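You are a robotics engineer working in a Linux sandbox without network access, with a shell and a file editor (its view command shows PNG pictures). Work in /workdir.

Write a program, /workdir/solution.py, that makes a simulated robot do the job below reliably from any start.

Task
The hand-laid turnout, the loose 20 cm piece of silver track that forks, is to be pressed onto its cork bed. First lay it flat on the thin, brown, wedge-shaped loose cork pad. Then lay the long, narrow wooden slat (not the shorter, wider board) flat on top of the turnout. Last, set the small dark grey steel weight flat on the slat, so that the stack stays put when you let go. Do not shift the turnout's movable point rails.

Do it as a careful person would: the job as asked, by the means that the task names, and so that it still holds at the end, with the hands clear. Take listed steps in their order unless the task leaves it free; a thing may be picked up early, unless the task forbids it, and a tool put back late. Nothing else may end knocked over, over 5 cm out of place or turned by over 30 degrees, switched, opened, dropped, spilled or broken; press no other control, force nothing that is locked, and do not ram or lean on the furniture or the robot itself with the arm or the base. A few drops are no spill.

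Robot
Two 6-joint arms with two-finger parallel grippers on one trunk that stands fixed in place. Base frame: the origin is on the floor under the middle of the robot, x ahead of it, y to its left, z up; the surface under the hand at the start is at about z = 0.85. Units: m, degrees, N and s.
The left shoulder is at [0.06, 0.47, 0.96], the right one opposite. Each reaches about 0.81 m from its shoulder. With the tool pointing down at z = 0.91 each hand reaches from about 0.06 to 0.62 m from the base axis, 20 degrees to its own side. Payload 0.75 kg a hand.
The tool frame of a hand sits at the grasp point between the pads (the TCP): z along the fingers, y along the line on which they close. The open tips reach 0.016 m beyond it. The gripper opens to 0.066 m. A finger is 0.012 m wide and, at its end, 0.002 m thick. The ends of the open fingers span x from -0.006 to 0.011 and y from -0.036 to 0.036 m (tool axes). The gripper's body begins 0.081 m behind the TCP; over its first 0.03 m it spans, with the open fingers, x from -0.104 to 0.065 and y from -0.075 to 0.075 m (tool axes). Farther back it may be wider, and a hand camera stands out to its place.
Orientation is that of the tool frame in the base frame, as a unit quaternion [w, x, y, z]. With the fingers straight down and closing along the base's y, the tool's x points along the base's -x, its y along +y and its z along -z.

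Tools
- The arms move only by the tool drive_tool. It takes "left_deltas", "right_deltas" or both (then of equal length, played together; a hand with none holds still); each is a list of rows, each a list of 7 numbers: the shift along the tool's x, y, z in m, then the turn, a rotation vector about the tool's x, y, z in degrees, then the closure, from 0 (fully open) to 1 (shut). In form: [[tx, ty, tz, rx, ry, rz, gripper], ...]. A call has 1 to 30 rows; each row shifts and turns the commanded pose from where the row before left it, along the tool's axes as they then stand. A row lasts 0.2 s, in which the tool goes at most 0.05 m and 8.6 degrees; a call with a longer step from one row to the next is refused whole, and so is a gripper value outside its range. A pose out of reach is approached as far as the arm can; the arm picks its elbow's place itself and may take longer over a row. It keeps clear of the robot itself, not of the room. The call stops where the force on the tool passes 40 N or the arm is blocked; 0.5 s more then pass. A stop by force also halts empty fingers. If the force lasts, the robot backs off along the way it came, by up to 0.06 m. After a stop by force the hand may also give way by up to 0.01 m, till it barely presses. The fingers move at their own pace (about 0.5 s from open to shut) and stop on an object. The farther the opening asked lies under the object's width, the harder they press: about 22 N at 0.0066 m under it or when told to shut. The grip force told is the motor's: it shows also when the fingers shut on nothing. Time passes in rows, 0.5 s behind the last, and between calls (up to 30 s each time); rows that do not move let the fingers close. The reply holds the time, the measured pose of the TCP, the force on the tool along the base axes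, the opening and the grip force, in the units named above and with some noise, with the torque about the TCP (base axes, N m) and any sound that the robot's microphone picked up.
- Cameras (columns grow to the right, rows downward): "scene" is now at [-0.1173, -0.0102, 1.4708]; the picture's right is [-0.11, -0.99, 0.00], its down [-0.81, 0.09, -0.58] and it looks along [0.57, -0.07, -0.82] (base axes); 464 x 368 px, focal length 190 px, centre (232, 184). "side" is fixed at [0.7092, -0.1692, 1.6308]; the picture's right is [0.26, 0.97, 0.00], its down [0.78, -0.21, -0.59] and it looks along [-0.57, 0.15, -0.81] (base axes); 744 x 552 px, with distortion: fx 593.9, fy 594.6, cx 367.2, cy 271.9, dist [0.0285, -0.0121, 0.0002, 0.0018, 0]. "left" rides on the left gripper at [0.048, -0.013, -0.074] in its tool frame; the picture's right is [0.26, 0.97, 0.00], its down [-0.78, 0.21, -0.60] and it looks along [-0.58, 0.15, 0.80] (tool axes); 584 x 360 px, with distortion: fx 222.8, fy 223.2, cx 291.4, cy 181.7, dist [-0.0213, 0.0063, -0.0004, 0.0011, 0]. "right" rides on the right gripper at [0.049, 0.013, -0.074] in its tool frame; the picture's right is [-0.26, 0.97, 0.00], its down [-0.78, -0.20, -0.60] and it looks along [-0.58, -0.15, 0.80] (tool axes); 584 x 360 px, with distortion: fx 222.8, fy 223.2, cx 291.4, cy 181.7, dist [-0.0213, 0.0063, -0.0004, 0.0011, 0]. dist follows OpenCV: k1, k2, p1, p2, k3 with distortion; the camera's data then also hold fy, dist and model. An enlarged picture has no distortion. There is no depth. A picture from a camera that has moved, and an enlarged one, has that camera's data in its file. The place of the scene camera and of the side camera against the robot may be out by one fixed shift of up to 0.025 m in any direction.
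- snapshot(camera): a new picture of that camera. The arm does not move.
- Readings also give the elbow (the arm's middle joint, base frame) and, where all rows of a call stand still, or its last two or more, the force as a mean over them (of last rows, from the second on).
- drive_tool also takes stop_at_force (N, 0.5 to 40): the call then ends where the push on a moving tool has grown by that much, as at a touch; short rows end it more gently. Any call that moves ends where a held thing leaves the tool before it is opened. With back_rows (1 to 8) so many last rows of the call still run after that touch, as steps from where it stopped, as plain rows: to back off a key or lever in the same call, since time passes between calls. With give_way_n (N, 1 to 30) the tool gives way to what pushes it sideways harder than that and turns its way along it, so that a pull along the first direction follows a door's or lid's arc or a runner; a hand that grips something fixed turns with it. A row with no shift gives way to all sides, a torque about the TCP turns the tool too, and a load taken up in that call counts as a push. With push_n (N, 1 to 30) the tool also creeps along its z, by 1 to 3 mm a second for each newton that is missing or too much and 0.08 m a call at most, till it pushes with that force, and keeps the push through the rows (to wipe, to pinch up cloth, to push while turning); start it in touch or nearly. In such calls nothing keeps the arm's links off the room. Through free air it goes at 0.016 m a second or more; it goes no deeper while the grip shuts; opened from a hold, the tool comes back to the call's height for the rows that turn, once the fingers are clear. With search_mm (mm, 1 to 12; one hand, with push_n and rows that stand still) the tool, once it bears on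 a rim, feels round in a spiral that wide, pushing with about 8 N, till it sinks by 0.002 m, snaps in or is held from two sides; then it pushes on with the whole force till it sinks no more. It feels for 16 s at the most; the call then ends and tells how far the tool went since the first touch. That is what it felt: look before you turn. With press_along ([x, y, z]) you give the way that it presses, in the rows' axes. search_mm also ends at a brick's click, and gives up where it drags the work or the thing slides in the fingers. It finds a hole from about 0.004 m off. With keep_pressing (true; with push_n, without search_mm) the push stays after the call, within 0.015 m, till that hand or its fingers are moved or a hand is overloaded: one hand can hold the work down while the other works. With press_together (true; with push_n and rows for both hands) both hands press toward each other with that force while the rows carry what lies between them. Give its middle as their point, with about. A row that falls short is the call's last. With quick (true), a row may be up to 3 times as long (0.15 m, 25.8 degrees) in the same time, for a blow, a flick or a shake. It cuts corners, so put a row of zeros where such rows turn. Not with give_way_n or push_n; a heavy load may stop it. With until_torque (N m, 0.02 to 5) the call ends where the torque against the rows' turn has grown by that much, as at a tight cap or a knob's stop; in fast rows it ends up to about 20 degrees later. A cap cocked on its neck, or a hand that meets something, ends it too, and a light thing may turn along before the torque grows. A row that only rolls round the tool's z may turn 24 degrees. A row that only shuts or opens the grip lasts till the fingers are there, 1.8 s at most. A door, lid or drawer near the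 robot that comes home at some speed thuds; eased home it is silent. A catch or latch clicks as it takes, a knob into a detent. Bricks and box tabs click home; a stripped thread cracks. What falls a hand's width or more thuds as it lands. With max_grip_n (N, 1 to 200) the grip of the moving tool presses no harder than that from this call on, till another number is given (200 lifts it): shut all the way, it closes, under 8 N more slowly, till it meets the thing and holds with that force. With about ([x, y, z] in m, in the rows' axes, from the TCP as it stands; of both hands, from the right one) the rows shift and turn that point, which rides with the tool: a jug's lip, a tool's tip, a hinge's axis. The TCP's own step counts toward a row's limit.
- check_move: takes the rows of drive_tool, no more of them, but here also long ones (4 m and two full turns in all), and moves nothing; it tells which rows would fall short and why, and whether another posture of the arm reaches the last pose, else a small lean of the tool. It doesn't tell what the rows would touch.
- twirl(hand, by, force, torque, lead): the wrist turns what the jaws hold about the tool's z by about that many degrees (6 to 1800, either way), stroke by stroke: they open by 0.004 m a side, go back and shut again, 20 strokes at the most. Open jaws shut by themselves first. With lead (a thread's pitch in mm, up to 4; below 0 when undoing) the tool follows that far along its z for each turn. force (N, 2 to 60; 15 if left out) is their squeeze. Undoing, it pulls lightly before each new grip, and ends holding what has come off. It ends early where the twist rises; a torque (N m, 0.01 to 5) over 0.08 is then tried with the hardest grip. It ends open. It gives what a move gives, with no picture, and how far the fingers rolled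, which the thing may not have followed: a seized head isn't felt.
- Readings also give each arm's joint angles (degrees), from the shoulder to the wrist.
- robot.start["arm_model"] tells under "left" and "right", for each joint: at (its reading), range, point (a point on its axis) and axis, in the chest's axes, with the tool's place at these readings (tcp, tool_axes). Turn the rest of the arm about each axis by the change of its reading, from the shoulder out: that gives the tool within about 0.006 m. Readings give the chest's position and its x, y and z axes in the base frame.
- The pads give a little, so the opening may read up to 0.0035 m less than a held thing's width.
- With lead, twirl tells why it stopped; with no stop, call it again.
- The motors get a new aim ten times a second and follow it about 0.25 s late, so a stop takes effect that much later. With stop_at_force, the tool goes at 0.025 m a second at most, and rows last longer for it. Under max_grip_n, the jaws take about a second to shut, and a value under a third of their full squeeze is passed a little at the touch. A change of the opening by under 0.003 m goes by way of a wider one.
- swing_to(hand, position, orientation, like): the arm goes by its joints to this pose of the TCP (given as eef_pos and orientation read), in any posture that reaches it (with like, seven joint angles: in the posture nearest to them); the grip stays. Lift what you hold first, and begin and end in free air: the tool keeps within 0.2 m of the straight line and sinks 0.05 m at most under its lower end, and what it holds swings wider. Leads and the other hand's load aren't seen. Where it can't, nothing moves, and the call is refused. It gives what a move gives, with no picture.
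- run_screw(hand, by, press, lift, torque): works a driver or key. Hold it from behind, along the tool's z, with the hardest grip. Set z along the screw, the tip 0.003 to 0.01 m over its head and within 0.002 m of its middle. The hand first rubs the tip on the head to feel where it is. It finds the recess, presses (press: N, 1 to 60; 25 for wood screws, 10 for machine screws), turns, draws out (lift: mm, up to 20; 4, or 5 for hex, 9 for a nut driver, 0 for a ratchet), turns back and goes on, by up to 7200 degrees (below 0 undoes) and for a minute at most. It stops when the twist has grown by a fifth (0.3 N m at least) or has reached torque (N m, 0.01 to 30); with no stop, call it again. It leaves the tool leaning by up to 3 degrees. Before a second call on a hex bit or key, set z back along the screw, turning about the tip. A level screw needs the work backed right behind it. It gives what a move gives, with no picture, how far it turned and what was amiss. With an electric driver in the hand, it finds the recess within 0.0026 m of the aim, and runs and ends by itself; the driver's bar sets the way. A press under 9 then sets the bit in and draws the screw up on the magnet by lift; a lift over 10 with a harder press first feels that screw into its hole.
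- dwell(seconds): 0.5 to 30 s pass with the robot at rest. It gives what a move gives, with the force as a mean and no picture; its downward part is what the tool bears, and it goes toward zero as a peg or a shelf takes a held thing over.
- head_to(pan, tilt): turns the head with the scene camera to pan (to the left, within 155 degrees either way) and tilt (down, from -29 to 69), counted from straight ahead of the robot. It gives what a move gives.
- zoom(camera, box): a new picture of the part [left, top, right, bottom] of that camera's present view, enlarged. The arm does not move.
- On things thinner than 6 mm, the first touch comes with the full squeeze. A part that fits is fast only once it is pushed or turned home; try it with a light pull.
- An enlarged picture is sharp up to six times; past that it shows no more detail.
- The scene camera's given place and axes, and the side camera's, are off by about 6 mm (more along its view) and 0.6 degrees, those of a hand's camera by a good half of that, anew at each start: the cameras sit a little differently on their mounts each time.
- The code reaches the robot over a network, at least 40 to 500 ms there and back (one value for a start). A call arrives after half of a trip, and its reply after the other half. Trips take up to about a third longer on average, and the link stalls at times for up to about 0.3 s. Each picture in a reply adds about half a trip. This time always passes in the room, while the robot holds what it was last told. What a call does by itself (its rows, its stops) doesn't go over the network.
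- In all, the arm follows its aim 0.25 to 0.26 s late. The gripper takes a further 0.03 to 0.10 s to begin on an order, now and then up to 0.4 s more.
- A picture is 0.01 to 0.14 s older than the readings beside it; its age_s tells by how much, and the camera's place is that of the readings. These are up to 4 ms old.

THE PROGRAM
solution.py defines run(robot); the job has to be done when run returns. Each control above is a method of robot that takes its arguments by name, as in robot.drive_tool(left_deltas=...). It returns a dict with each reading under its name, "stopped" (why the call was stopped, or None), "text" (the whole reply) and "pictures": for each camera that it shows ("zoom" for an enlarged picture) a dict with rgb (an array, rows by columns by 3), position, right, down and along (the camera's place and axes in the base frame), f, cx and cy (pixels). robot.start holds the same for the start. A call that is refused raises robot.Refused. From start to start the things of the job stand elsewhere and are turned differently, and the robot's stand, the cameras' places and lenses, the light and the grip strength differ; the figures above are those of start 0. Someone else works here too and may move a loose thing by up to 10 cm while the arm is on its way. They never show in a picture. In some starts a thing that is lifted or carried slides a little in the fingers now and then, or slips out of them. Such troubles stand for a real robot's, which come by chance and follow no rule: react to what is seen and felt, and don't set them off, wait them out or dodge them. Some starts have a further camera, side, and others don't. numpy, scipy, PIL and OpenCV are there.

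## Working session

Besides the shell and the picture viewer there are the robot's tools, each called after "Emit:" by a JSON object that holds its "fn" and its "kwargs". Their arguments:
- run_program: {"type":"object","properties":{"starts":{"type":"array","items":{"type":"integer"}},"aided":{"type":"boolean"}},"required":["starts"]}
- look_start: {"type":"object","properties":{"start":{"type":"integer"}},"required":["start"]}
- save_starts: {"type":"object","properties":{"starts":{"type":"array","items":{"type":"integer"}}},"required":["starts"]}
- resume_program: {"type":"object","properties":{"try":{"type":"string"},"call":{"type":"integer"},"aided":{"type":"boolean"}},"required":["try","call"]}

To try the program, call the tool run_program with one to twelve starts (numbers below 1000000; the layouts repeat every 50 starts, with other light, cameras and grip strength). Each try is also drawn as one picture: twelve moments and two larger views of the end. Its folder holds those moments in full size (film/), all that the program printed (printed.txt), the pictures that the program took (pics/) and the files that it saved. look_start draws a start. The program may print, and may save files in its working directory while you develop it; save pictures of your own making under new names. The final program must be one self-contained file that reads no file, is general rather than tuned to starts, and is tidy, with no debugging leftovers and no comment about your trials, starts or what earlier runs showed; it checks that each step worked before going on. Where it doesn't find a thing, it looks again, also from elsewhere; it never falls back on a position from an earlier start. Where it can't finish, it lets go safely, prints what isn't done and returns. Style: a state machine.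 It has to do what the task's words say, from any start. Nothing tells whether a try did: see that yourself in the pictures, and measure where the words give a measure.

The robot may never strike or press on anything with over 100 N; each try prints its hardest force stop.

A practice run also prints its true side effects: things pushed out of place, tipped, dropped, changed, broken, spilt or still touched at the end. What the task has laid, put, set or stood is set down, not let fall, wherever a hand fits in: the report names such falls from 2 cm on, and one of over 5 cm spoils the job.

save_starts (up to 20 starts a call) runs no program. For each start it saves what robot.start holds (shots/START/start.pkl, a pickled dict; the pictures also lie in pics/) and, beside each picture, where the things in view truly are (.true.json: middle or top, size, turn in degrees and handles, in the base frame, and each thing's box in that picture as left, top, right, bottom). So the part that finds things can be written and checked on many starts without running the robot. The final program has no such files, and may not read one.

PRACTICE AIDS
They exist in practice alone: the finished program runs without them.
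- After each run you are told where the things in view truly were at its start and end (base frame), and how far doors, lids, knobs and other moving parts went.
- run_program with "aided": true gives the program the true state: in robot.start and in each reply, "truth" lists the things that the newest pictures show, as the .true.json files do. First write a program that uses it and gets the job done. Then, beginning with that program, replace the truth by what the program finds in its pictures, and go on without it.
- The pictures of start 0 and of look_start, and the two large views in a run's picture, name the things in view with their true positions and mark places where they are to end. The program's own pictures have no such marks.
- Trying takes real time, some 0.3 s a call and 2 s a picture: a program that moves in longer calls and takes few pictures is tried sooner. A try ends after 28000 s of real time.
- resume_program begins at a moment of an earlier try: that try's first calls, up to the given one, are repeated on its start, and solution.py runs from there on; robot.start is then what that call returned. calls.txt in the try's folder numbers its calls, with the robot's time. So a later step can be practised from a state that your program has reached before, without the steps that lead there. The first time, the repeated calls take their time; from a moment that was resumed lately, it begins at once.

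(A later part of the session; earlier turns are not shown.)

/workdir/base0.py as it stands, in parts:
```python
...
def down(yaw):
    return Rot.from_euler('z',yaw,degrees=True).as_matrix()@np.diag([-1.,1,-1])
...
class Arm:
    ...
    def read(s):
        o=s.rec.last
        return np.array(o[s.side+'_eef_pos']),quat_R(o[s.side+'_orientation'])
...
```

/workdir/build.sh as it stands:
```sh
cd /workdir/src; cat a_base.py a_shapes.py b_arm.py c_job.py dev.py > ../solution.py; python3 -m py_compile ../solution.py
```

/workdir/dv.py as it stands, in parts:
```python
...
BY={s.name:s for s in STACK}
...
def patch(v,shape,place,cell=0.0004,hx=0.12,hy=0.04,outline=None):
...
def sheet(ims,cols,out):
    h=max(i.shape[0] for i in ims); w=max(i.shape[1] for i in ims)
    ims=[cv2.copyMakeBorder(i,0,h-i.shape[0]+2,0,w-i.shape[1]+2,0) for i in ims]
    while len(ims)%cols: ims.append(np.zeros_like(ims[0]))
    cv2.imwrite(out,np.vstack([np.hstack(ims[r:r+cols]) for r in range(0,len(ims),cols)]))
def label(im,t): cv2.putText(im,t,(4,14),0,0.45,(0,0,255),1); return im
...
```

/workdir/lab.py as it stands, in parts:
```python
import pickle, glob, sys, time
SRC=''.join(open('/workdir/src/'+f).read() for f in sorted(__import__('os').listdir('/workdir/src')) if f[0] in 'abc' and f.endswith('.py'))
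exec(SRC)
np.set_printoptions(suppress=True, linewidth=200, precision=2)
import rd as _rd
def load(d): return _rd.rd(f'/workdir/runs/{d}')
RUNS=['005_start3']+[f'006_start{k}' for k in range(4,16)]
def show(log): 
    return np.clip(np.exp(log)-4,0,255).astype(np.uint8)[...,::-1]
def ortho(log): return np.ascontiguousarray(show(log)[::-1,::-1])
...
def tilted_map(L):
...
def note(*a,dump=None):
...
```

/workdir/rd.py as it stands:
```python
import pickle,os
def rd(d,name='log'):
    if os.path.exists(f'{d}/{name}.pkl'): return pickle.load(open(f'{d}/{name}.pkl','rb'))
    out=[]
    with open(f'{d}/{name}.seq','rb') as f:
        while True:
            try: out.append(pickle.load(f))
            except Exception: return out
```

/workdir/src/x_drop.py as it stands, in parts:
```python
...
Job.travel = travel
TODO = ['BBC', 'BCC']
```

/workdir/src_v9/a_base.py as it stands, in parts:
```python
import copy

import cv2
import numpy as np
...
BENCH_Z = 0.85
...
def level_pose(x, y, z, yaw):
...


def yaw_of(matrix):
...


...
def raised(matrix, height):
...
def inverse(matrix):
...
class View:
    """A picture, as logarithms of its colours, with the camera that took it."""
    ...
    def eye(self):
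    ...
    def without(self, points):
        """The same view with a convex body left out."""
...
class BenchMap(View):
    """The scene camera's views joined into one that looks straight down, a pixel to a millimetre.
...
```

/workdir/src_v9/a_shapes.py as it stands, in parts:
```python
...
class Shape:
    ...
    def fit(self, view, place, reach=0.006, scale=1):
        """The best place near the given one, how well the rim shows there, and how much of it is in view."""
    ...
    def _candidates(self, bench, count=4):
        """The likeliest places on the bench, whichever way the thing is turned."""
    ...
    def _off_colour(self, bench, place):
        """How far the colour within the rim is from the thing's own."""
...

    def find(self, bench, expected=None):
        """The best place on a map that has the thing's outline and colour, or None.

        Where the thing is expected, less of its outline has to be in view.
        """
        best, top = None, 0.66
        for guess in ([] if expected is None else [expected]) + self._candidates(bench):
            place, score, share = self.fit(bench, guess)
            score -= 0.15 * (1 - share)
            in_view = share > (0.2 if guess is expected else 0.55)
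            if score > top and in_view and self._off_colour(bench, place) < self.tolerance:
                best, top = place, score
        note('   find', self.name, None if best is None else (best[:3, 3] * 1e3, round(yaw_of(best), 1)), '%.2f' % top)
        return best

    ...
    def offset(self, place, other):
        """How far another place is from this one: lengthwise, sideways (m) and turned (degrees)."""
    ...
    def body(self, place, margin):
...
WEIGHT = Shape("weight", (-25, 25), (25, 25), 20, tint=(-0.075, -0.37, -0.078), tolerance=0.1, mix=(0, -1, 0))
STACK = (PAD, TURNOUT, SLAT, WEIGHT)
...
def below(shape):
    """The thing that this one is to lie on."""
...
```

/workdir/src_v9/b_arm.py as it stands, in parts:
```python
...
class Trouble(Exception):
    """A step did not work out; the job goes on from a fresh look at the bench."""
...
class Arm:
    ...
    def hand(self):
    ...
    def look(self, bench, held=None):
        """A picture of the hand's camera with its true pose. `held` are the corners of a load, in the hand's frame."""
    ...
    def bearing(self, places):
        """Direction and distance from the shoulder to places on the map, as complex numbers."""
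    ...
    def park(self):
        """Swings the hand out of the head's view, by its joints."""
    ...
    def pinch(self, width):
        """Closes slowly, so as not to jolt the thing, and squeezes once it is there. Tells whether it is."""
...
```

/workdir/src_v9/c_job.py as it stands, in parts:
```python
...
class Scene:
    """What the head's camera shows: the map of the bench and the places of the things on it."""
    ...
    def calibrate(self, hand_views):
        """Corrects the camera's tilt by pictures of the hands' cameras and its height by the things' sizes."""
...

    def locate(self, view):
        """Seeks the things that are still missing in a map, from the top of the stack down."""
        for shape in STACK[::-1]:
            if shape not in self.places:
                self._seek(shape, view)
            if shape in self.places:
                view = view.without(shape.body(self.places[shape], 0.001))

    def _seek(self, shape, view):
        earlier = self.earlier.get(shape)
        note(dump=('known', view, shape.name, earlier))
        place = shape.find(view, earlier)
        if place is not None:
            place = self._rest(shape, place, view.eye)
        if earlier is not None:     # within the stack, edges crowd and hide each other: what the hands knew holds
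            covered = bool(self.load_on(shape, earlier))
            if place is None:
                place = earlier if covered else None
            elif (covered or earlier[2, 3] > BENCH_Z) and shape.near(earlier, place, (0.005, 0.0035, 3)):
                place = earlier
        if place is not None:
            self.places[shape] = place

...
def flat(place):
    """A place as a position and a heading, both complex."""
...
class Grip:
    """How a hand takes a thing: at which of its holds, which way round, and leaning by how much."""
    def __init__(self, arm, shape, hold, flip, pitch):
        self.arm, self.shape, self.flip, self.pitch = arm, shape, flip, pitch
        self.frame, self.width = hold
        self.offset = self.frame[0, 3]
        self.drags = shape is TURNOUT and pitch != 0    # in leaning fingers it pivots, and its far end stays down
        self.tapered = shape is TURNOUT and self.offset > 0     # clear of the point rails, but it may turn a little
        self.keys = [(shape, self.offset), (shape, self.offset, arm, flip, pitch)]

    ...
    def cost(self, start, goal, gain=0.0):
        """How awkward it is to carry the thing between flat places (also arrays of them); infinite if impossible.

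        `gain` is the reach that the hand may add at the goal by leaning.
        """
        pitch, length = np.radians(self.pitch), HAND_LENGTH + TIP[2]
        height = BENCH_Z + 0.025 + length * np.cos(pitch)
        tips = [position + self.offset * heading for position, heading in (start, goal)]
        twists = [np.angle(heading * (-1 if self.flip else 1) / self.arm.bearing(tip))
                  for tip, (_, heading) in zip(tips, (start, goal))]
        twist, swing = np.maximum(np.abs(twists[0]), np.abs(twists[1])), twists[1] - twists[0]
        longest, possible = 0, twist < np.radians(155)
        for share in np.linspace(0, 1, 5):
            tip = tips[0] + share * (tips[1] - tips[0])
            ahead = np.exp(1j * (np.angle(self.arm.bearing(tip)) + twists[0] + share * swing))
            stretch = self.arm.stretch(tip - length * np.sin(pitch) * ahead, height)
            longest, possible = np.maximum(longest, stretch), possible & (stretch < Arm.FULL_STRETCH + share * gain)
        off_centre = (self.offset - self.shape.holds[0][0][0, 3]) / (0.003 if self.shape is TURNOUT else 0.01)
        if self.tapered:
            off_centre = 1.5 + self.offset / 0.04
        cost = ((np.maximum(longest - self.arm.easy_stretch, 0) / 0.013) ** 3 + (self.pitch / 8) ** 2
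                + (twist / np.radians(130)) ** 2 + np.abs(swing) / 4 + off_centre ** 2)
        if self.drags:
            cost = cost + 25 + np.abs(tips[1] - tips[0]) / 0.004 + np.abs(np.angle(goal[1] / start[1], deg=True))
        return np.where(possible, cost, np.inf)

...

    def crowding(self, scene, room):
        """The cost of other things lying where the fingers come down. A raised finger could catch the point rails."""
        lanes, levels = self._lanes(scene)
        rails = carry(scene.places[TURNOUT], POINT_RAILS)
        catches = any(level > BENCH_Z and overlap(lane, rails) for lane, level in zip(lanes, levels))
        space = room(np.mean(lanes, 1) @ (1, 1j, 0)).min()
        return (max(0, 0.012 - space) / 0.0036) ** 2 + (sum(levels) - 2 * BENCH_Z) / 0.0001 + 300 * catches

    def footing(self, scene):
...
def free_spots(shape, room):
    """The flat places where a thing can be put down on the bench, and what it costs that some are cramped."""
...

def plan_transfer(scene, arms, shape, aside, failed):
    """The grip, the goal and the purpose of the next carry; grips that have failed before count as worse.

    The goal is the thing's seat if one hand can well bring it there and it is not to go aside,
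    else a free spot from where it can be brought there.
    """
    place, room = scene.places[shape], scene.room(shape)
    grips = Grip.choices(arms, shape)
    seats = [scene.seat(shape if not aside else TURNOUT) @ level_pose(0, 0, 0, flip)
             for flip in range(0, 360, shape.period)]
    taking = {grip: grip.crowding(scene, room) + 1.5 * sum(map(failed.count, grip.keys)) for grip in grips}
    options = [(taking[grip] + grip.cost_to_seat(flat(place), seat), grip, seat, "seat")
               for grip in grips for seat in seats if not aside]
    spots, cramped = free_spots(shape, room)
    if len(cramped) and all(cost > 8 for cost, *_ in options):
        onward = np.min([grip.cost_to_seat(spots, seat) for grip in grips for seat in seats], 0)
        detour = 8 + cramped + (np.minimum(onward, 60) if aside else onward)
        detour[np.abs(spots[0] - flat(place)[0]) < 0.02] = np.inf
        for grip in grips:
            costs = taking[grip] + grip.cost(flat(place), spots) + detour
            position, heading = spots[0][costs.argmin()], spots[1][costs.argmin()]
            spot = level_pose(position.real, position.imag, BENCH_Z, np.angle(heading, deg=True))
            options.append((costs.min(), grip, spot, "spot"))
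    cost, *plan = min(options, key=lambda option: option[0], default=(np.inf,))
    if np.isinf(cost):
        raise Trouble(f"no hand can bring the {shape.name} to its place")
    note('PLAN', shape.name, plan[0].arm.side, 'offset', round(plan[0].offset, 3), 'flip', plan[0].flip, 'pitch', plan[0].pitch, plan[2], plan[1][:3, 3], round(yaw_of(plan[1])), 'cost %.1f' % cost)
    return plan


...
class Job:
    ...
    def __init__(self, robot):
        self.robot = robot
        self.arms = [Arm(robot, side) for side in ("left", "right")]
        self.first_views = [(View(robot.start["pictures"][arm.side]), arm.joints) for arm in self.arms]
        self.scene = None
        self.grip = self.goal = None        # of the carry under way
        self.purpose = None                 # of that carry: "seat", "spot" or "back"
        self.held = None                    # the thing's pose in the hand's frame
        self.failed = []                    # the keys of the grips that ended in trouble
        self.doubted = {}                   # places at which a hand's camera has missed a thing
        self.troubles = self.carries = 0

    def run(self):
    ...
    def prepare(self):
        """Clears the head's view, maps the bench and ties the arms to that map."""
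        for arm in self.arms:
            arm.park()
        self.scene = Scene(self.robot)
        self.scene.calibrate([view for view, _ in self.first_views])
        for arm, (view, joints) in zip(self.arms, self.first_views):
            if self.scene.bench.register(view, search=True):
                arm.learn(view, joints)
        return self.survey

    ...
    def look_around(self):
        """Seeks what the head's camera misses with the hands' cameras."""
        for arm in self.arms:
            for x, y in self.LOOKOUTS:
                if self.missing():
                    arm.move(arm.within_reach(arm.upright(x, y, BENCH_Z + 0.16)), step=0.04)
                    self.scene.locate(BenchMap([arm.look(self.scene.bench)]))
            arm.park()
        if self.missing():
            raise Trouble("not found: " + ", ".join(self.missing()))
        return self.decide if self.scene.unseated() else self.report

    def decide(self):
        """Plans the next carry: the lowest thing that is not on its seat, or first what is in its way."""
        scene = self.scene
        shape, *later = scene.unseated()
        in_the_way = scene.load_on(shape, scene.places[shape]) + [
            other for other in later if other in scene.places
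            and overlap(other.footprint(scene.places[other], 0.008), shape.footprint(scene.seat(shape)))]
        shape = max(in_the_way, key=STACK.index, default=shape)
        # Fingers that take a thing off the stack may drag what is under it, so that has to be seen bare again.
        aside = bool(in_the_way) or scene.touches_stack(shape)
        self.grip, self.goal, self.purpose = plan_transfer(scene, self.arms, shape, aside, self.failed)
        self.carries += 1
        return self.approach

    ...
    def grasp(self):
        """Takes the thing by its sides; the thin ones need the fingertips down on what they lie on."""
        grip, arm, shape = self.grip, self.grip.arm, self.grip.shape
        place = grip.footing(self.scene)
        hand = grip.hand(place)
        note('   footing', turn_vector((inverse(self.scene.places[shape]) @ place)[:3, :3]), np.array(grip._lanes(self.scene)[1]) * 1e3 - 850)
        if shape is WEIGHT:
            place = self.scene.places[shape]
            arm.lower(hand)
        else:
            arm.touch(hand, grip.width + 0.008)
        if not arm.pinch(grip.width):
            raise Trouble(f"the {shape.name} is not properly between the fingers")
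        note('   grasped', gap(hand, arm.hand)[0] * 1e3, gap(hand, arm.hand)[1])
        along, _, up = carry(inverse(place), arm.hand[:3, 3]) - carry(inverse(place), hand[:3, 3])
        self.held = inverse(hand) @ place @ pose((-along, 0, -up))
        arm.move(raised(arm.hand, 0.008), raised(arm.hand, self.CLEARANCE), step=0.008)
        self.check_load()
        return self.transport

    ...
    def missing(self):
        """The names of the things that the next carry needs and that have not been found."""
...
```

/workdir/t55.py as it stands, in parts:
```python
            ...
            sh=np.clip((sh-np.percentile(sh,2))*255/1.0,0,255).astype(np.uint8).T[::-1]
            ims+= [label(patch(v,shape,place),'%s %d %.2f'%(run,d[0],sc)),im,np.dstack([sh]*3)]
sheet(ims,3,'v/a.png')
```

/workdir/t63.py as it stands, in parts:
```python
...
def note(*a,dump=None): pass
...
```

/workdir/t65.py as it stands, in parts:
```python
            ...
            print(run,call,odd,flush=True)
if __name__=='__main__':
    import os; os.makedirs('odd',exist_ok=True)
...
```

```bash
cd /workdir; cat > t66.py <<'E'
from dv import *
import lab
def quiet(*a,dump=None): pass
lab.note=quiet; Scene.calibrate.__globals__['note']=quiet
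def odd_cases():
    for f in sorted(glob.glob('odd/*.pkl')):
        c=pickle.load(open(f,'rb')); v=View.__new__(BenchMap); v.__dict__.update(c['view']); v.log=v.log.astype(np.float32); c['view']=v
        yield c
if __name__=='__main__':
  ims=[]
  for c in odd_cases():
    v=c['view']; s=BY[c['odd'][-1]]; t=c['true'][s.name]
    w=v.without(WEIGHT.body(c['true']['weight'],0.001)) if s is not WEIGHT else v
    g=level_pose(*t[:2,3],t[2,3],yaw_of(t))
    place,score,share=s.fit(w,g); e=s.offset(g,place)
    f=s.find(w)
    rel=below(s).offset(c['true'][below(s).name],t)
    print(c['run'],c['call'],s.name,'rel %.0f %.0f %.0f z%.0f'%(rel[0]*1e3,rel[1]*1e3,rel[2],t[2,3]*1e3-850),'fit %.1f %.1f %.1f'%(e[0]*1e3,e[1]*1e3,e[2]),'score %.2f share %.2f col %.3f'%(score,share,s._off_colour(w,place)),'FOUND' if f is not None else 'none', '' if f is None else np.round(s.offset(g,f)*(1e3,1e3,1),1))
    if c['run'].startswith('020'): ims.append(label(patch(v,s,g,cell=0.0006,hy=0.05),'%s %d %.2f'%(c['run'][9:],c['call'],score)))
  sheet(ims,4,'v/odd1.png')
E
python3 t66.py
```

```text
019_start58 106 turnout rel 10 -23 4 z2 fit -0.8 -0.1 0.9 score 0.71 share 1.00 col 0.069 FOUND [-0.2  1.1  1. ]
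019_start58 130 turnout rel 11 -23 2 z2 fit -1.4 -1.0 1.0 score 0.72 share 1.00 col 0.076 FOUND [-0.8  0.1  0.9]
019_start58 154 turnout rel 12 -23 3 z2 fit -0.6 0.2 0.8 score 0.74 share 1.00 col 0.071 FOUND [0.  1.3 0.8]
019_start58 177 turnout rel 12 -20 4 z2 fit 0.2 -0.7 1.1 score 0.73 share 1.00 col 0.070 FOUND [0.5 0.5 1. ]
019_start58 196 turnout rel 13 -18 5 z2 fit -0.9 -0.6 0.6 score 0.83 share 1.00 col 0.055 FOUND [0.3 1.4 0.6]
019_start58 322 slat rel 12 -28 -3 z3 fit 0.1 1.3 0.7 score 0.83 share 1.00 col 0.006 FOUND [0.9 3.6 0.6]
019_start58 343 slat rel 13 -29 -4 z2 fit 0.1 1.3 0.6 score 0.84 share 1.00 col 0.007 FOUND [0.4 2.8 0.7]
019_start58 366 slat rel 13 -31 -5 z2 fit -0.4 1.5 0.5 score 0.85 share 1.00 col 0.006 FOUND [0.4 3.1 0.5]
019_start58 386 slat rel 14 -30 -4 z2 fit 0.0 1.5 0.0 score 0.84 share 1.00 col 0.006 FOUND [0.4 2.9 0. ]
019_start58 407 slat rel 14 -31 -5 z2 fit 0.0 1.5 0.0 score 0.88 share 1.00 col 0.008 FOUND [0.4 3.2 0.1]
019_start58 423 slat rel 14 -46 -5 z2 fit 0.1 1.9 0.7 score 0.76 share 1.00 col 0.004 FOUND [0.4 3.5 0.7]
019_start58 458 turnout rel -2 11 1 z2 fit -1.3 -0.6 1.1 score 0.82 share 1.00 col 0.020 FOUND [-0.5  1.5  1.2]
019_start58 66 turnout rel 9 -25 5 z2 fit -0.5 0.0 0.9 score 0.78 share 1.00 col 0.068 FOUND [0.2 1.1 1.1]
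019_start58 672 weight rel -1 -33 -7 z1 fit 0.1 0.5 0.5 score 0.85 share 1.00 col 0.025 FOUND [0.6 1.3 0.4]
019_start58 704 slat rel -4 -34 -4 z3 fit 0.6 2.0 0.4 score 0.93 share 1.00 col 0.011 FOUND [1.9 4.2 0.3]
019_start58 731 turnout rel -2 32 12 z2 fit -0.7 -1.5 -0.1 score 0.83 share 1.00 col 0.063 FOUND [ 0.6  0.5 -0. ]
019_start58 747 turnout rel 1 28 11 z2 fit -0.6 -0.8 -0.1 score 0.81 share 1.00 col 0.055 FOUND [ 0.7  1.2 -0.1]
019_start58 83 turnout rel 10 -22 7 z2 fit -0.9 -0.3 0.7 score 0.74 share 1.00 col 0.073 FOUND [-0.3  0.8  0.7]
019_start64 209 slat rel 13 29 -176 z2 fit -0.5 0.3 -0.3 score 0.91 share 1.00 col 0.008 FOUND [ 0.2  1.7 -0.2]
019_start64 231 slat rel 12 31 -176 z2 fit -0.5 0.3 -0.3 score 0.90 share 1.00 col 0.008 FOUND [ 0.2  1.7 -0.3]
019_start64 249 slat rel 13 33 -177 z2 fit -0.4 0.1 -0.5 score 0.87 share 1.00 col 0.007 FOUND [ 0.4  1.5 -0.4]
019_start64 326 slat rel -2 5 178 z6 fit 0.0 0.5 0.1 score 0.86 share 1.00 col 0.008 FOUND [1.5 5.  0. ]
019_start64 33 turnout rel 18 9 -3 z2 fit -1.1 1.0 0.1 score 0.80 share 1.00 col 0.047 FOUND [-1.2 -0.9  0.1]
019_start64 360 slat rel -2 5 178 z6 fit 0.0 0.5 0.0 score 0.87 share 1.00 col 0.009 FOUND [1.7 5.  0. ]
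019_start64 387 slat rel 1 9 -168 z3 fit 1.0 0.5 0.1 score 0.82 share 1.00 col 0.012 FOUND [2.1 2.7 0.2]
019_start64 411 turnout rel 2 -39 3 z-0 fit 0.2 0.2 -0.3 score 0.79 share 1.00 col 0.032 FOUND [ 0.2  0.6 -0.4]
020_start53 167 slat rel -16 38 6 z0 fit 0.9 -0.5 0.4 score 0.78 share 1.00 col 0.003 FOUND [ 0.8 -0.5  0.4]
020_start53 238 slat rel -10 -18 -5 z4 fit 0.5 2.2 -0.1 score 0.56 share 1.00 col 0.008 none 
020_start53 318 turnout rel 45 -5 -3 z2 fit -0.6 1.4 0.4 score 0.82 share 1.00 col 0.046 FOUND [-0.4 -0.4  0.4]
020_start53 37 turnout rel -5 -19 -4 z2 fit 0.4 1.5 -0.3 score 0.78 share 1.00 col 0.076 FOUND [ 0.5  0.3 -0.2]
020_start58 104 turnout rel 7 -29 -6 z2 fit -1.1 0.3 0.1 score 0.77 share 1.00 col 0.064 FOUND [-0.9  1.4  0.1]
020_start58 165 turnout rel -6 22 3 z4 fit -0.6 -2.3 -0.2 score 0.76 share 1.00 col 0.040 FOUND [ 0.6  0.9 -0. ]
020_start58 292 slat rel 6 -24 -2 z4 fit 0.0 -0.1 0.5 score 0.73 share 1.00 col 0.007 FOUND [1.  2.9 0.4]
020_start61 126 turnout rel 7 -9 0 z2 fit -0.4 0.2 0.3 score 0.84 share 1.00 col 0.072 FOUND [ 1.6 -0.4  0.2]
020_start61 208 slat rel -18 17 -177 z4 fit -1.0 -0.5 -0.1 score 0.88 share 1.00 col 0.011 FOUND [-3.1  0.6 -0.2]
020_start61 35 turnout rel 15 29 7 z2 fit -1.0 -0.5 0.1 score 0.73 share 1.00 col 0.107 FOUND [ 0.9 -1.2  0.2]
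020_start61 61 turnout rel 30 33 7 z2 fit -1.6 -0.5 0.7 score 0.80 share 1.00 col 0.089 FOUND [-0.5 -0.9  0.8]
020_start71 223 slat rel -17 -15 -4 z5 fit -1.0 -0.2 -0.2 score 0.84 share 1.00 col 0.006 FOUND [-3.6  1.7 -0.1]
020_start71 284 slat rel -4 33 0 z2 fit -2.0 1.0 0.4 score 0.79 share 1.00 col 0.009 FOUND [-2.9  1.9  0.4]
020_start71 41 turnout rel 17 -19 -5 z2 fit 0.7 -2.9 -1.7 score 0.55 share 0.69 col 0.107 none 
020_start71 63 turnout rel 17 -19 -5 z2 fit -0.4 -2.8 -1.5 score 0.54 share 0.70 col 0.107 none 
020_start71 85 turnout rel 17 -19 -5 z2 fit -0.4 -2.7 -1.5 score 0.54 share 0.70 col 0.108 none 
```

View /workdir/v/odd1.png

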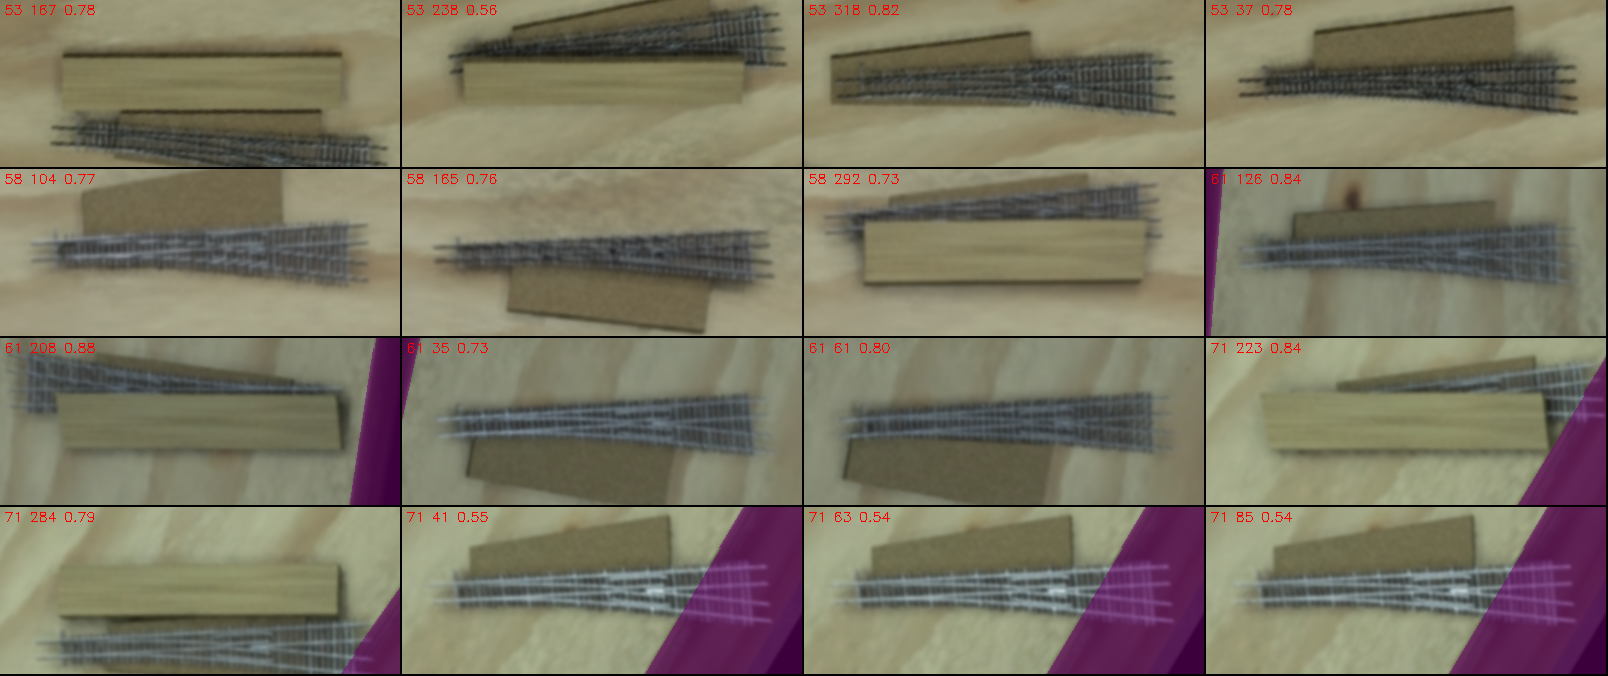

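```bash
cd /workdir; python3 - <<'E'
import re
def sub(f,a,b,n=1):
    s=open(f).read(); assert s.count(a)>=1,(f,a); 
    if n==1: assert s.count(a)==1,(f,a,s.count(a))
    open(f,'w').write(s.replace(a,b))
A,C,B='src/a_shapes.py','src/c_job.py','src/b_arm.py'
sub(A,'''    def find(self, bench, expected=None):
        """The best place on a map that has the thing's outline and colour, or None.
''','''    def find(self, bench, expected=None, least=0.66):
        """The best place on a map that has the thing's colour and shows its outline at least so well, or None.
''')
sub(A,"best, top = None, 0.66","best, top = None, least")
sub(C,"    def locate(self, view):","    def locate(self, view, least=0.66):")
sub(C,"self._seek(shape, view)","self._seek(shape, view, least)")
sub(C,"def _seek(self, shape, view):","def _seek(self, shape, view, least):")
sub(C,"shape.find(view, earlier)","shape.find(view, earlier, least)")
sub(C,'''            arm.park()
        if self.missing():
            raise''','''            arm.park()
        if self.missing():          # a thing that leans on another shows its outline less well
            self.scene.locate(self.scene.bench, least=0.48)
        if self.missing():
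            raise''')
E
cat > t67.py <<'E'
# false positives with a lenient threshold: blank the true thing out and search
from t66 import *
rows=[]
for i,c in enumerate(odd_cases()):
    if i%3: continue
    v=c['view']; out=[]
    for s in STACK:
        t=c['true'][s.name]; w=v.without(s.body(t,0.006))
        for u in STACK[STACK.index(s)+1:]: w=w.without(u.body(c['true'][u.name],0.001))
        best=0
        for g in s._candidates(w):
            p,sc,sh=s.fit(w,g); sc-=0.15*(1-sh)
            if sh>0.55 and s._off_colour(w,p)<s.tolerance and sc>best: best,bp=sc,p
        out.append('%s %.2f %s'%(s.name[:4],best,np.round(bp[:2,3]*1e3) if best>0.48 else ''))
    print(c['run'],c['call'],' | '.join(out))
for c in odd_cases():
    if (c['run'],c['call']) in (('020_start53',238),('020_start71',41)):
        s=BY[c['odd'][-1]]; f=s.find(c['view'],None,0.48); print(c['run'],None if f is None else s.offset(c['true'][s.name],f)*(1e3,1e3,1))
E
python3 t67.py
```

```text
019_start58 106 cork 0.00  | turn 0.00  | slat 0.00  | weig 0.00 
019_start58 177 cork 0.00  | turn 0.00  | slat 0.00  | weig 0.00 
019_start58 343 cork 0.00  | turn 0.00  | slat 0.00  | weig 0.00 
019_start58 407 cork 0.00  | turn 0.00  | slat 0.00  | weig 0.00 
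019_start58 66 cork 0.00  | turn 0.00  | slat 0.00  | weig 0.00 
019_start58 731 cork 0.00  | turn 0.00  | slat 0.00  | weig 0.00 
019_start64 209 cork 0.29  | turn 0.00  | slat 0.00  | weig 0.00 
019_start64 326 cork 0.28  | turn 0.00  | slat 0.00  | weig 0.00 
019_start64 387 cork 0.28  | turn 0.00  | slat 0.00  | weig 0.00 
020_start53 238 cork 0.00  | turn 0.00  | slat 0.00  | weig 0.00 
020_start58 104 cork 0.00  | turn 0.00  | slat 0.00  | weig 0.00 
020_start61 126 cork 0.00  | turn 0.32  | slat 0.00  | weig 0.00 
020_start61 61 cork 0.00  | turn 0.32  | slat 0.00  | weig 0.00 
020_start71 41 cork 0.00  | turn 0.00  | slat 0.00  | weig 0.00 
020_start53 [ 0.73 -0.94 -0.11]
020_start71 [-25.04   0.81   0.91]
```

```bash
cd /workdir; cat > ed.py <<'E'
def sub(f,a,b):
    s=open(f).read(); assert s.count(a)==1,(f,a,s.count(a))
    open(f,'w').write(s.replace(a,b))
A,C,B,Z='src/a_shapes.py','src/c_job.py','src/b_arm.py','src/a_base.py'
E
python3 - <<'E'
from ed import *
sub(C,'''        """Seeks what the head's camera misses with the hands' cameras."""
        for arm in self.arms:''','''        """Seeks what the head's camera misses with the hands' cameras."""
        maps = [self.scene.bench]
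        for arm in self.arms:''')
sub(C,'''                    self.scene.locate(BenchMap([arm.look(self.scene.bench)]))
''','''                    maps.append(BenchMap([arm.look(self.scene.bench)]))
                    self.scene.locate(maps[-1])
''')
sub(C,'''        if self.missing():          # a thing that leans on another shows its outline less well
            self.scene.locate(self.scene.bench, least=0.48)
''','''        for least in (0.6, 0.54, 0.48):     # a thing that leans on another shows its outline less well
            for view in maps:
                if self.missing():
                    self.scene.locate(view, least)
''')
sub(C,'''        self.keys = [(shape''','''        self.endwise = self.width == shape.length
        self.keys = [(shape''')
sub(C,'''        twists = [np.angle(heading * (-1 if self.flip else 1) / self.arm.bearing(tip))
                  for tip, (_, heading) in zip(tips, (start, goal))]
''','''        facing = flat(self.frame)[1] * (-1 if self.flip else 1)
        twists = [np.angle(heading * facing / self.arm.bearing(tip)) for tip, (_, heading) in zip(tips, (start, goal))]
''')
sub(C,'''def plan_transfer(scene, arms, shape, aside, failed):
    """The grip, the goal and the purpose of the next carry; grips that have failed before count as worse.
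''','''def cheapest_spot(spots, costs):
    position, heading = spots[0][costs.argmin()], spots[1][costs.argmin()]
    return level_pose(position.real, position.imag, BENCH_Z, np.angle(heading, deg=True))


def plan_transfer(scene, arms, shape, aside, failed):
    """Options (cost, grip, goal, purpose) for the next carry; grips that have failed before count as worse.
''')
sub(C,'''            position, heading = spots[0][costs.argmin()], spots[1][costs.argmin()]
            spot = level_pose(position.real, position.imag, BENCH_Z, np.angle(heading, deg=True))
            options.append((costs.min(), grip, spot, "spot"))
    cost, *plan = min(options, key=lambda option: option[0], default=(np.inf,))
    if np.isinf(cost):
        raise Trouble(f"no hand can bring the {shape.name} to its place")
    note('PLAN', shape.name, plan[0].arm.side, 'offset', round(plan[0].offset, 3), 'flip', plan[0].flip, 'pitch', plan[0].pitch, plan[2], plan[1][:3, 3], round(yaw_of(plan[1])), 'cost %.1f' % cost)
    return plan
''','''            options.append((costs.min(), grip, cheapest_spot(spots, costs), "spot"))
    return options


def plan_tipping(scene, arms, failed):
    """Options for a weight that lies on its side: it is taken by its ends and rolled past its tipping point."""
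    room, ends = scene.room(WEIGHT), (level_pose(0, 0, 0, 90), WEIGHT.length)
    spots, cramped = free_spots(WEIGHT, room)
    options = []
    for arm, flip, pitch in product(arms, (0, 180), (24, -24)):
        grip, rolled = Grip(arm, WEIGHT, ends, flip, pitch), Grip(arm, WEIGHT, ends, flip, -pitch)
        costs = grip.cost(flat(scene.places[WEIGHT]), spots) + rolled.cost(spots, spots) + 5 * cramped
        on_edge = raised(rolled.hand(cheapest_spot(spots, costs)) @ inverse(grip.hand(np.eye(4))), 0.0055)
        options.append((costs.min() + grip.taking_cost(scene, room, failed), grip, on_edge, "spot"))
    return options
''')
sub(C,"{grip: grip.crowding(scene, room) + 1.5 * sum(map(failed.count, grip.keys)) for grip in grips}","{grip: grip.taking_cost(scene, room, failed) for grip in grips}")
sub(C,'''for the next carry; grips that have failed before count as worse.
''','''for the next carry of a thing.
''')
sub(C,'''    def crowding(self, scene, room):
        """The cost of other things lying where the fingers come down. A raised finger could catch the point rails."""
''','''    def taking_cost(self, scene, room, failed):
        """The cost of earlier failures and of things under the fingers; a raised one could catch the point rails."""
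''')
sub(C,'''        return (max(0, 0.012 - space) / 0.0036) ** 2 + (sum(levels) - 2 * BENCH_Z) / 0.0001 + 300 * catches
''','''        return (1.5 * sum(map(failed.count, self.keys)) + (max(0, 0.012 - space) / 0.0036) ** 2
                + (sum(levels) - 2 * BENCH_Z) / 0.0001 + 300 * catches)
''')
sub(C,'''        self.grip, self.goal, self.purpose = plan_transfer(scene, self.arms, shape, aside, self.failed)
        self.carries += 1
''','''        if shape is WEIGHT and self.weight_tipped:
            options, self.weight_tipped = plan_tipping(scene, self.arms, self.failed), False
        else:
            options = plan_transfer(scene, self.arms, shape, aside, self.failed)
        cost, *plan = min(options, key=lambda option: option[0], default=(np.inf,))
        if np.isinf(cost):
            raise Trouble(f"no hand can bring the {shape.name} to its place")
        note('PLAN', shape.name, plan[0].arm.side, 'offset', round(plan[0].offset, 3), 'flip', plan[0].flip, 'pitch', plan[0].pitch, plan[2], plan[1][:3, 3], round(yaw_of(plan[1])), 'cost %.1f' % cost, 'endwise' * plan[0].endwise)
        self.grip, self.goal, self.purpose = plan
        self.carries += 1
''')
sub(C,'''        self.troubles = self.carries = 0
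''','''        self.weight_tipped = False          # whether the fingers have felt the weight lying on its side
        self.troubles = self.carries = 0
''')
sub(C,'''        if not arm.pinch(grip.width):
''','''        if not arm.pinch(grip.width):
            self.weight_tipped = shape is WEIGHT and not grip.endwise and arm.pinch(shape.height)
''')
sub(C,'''        if shape is WEIGHT:
            self.held = inverse(arm.hand) @ shape.fit''','''        if shape is WEIGHT and not self.grip.endwise:
            self.held = inverse(arm.hand) @ shape.fit''')
sub(Z,"import copy\n","import copy\nfrom itertools import product\n")
s=open('src/x_drop.py').read().replace("TODO = ['BBC', 'BCC']","TODO = ['ADD', 'DDD']")
open('src/x_drop.py','w').write(s)
E
sh build.sh; cat t63.py; grep -n "pinch" runs/019_start53/trace.txt | tail -12; grep -n "TROUBLE\|PLAN" runs/019_start53/trace.txt | tail -12 | cut -c1-150
```

```text
import pickle,sys,os,collections
src=sys.argv[1]
exec(''.join(open(f'/workdir/{src}/'+f).read() for f in ('a_base.py','a_shapes.py','b_arm.py','c_job.py')))
def note(*a,dump=None): pass
BY={s.name:s for s in STACK}
def one(rec):
    run,b,places,ad=rec; C=collections.Counter(); log=[]
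    sc=Scene.__new__(Scene); sc.bench=BenchMap.__new__(BenchMap); sc.bench.__dict__.update(b); sc.places={BY[k]:v for k,v in places.items()}; sc.earlier={}
    arms=[]
    for d in ad:
        a=Arm.__new__(Arm); a.__dict__.update(d); a.chain=Chain.__new__(Chain); a.chain.__dict__.update(d['chain']); arms.append(a)
    job=Job.__new__(Job); job.scene=sc; job.arms=arms; job.failed=[]; job.carries=0
    while sc.unseated() and job.carries<12:
        job.decide(); g=job.grip; arm,s=g.arm,g.shape; hand=g.hand(sc.places[s]); job.held=inverse(hand)@sc.places[s]
        def put(h):
            for t in arm.route(h): arm.joints=arm.joints_for(t,arm.joints)
        arm.joints=arm.chain.solve(arm.upright(0.26,0.37,1.12),arm.chain.rest); put(raised(hand,0.024))
        def move(*goals,step=0.02,free=True):
            hs=arm.route(*goals,step=0.005)
            for p,q in zip(hs,hs[1:]):
                fp=s.footprint(q@job.held); dl=np.linalg.norm(q[:3,3]-p[:3,3])
                tags=[o for o in STACK if o is not s and overlap(fp,o.footprint(sc.places[o]))]
                up=[o.name for o in tags if STACK.index(o)>STACK.index(s)]
                key=(s.name,'over '+up[-1] if up else 'over stack' if tags else 'free'); C[key]+=dl
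                if up: C[('run',run)]+=dl
            for t in hs[::4]+hs[-1:]: arm.joints=arm.joints_for(t,arm.joints)
        arm.move=move; arm.settle=lambda *a:None; job.confirm=lambda *a:None; job.check_load=lambda:None
        job.transport(); sc.places[s]=job.goal; C[('n','carries')]+=1
    return C
if __name__=='__main__':
    from multiprocessing import Pool
    cv2.setNumThreads(1)
    R=pickle.load(open('scenes.pkl','rb'))
    with Pool(2) as p: C=sum(p.map(one,R),collections.Counter())
    for k in sorted(C): print(k,'%.3f'%(C[k]/(1 if k[0]=='run' else len(R))))
216:162 257.8    pinch 7 31.5 5.3
259:191 311.5    pinch 7 32.0 5.8
306:228 370.0    pinch 7 25.3 7.6
307:229 370.8    pinch 7 25.3 7.2
308:230 372.1    pinch 11 25.3 9.1
309:231 373.6    pinch 16 19.0 14.8
348:260 417.6    pinch 7 19.2 5.1
403:301 477.3    pinch 7 31.6 5.0
449:333 525.6    pinch 7 24.8 6.2
493:365 573.6    pinch 7 25.1 7.2
535:391 641.0    pinch 7 20.6 0.9
579:419 725.6    pinch 7 20.0 0.7
230:169 268.8 TROUBLE INJECT
239:174 273.9 PLAN slat right offset 0.0 flip 0 pitch -8 spot [ 0.35 -0.21  0.85] 60 cost 20.2
282:207 331.8 PLAN turnout right offset -0.037 flip 0 pitch 0 spot [ 0.38 -0.01  0.85] 75 cost 21.2
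331:246 392.6 PLAN turnout right offset -0.037 flip 0 pitch 0 seat [ 0.3  -0.11  0.85] 78 cost 2.0
381:282 445.3 PLAN slat right offset 0.0 flip 0 pitch -8 seat [ 0.3  -0.11  0.86] 78 cost 1.0
431:318 498.4 PLAN weight left offset 0.0 flip 180 pitch 0 spot [0.24 0.01 0.85] 90 cost 14.8
473:348 544.1 PLAN weight right offset 0.0 flip 0 pitch 0 seat [ 0.3  -0.11  0.86] 78 cost 0.0
509:372 591.2 TROUBLE INJECT
518:377 598.8 PLAN weight right offset 0.0 flip 0 pitch -8 spot [ 0.36 -0.15  0.85] 60 cost 20.2
536:391 641.0 TROUBLE the weight is not properly between the fingers
561:404 688.5 PLAN weight right offset 0.0 flip 0 pitch 8 spot [ 0.37 -0.15  0.85] 60 cost 20.2
580:419 725.6 TROUBLE the weight is not properly between the fingers
```

```bash
cd /workdir; sh build.sh; cat src/x_drop.py >> solution.py; python3 -m py_compile solution.py; rm -rf runs/01[0-7]_start*/pics
```

```text
(no output)
```

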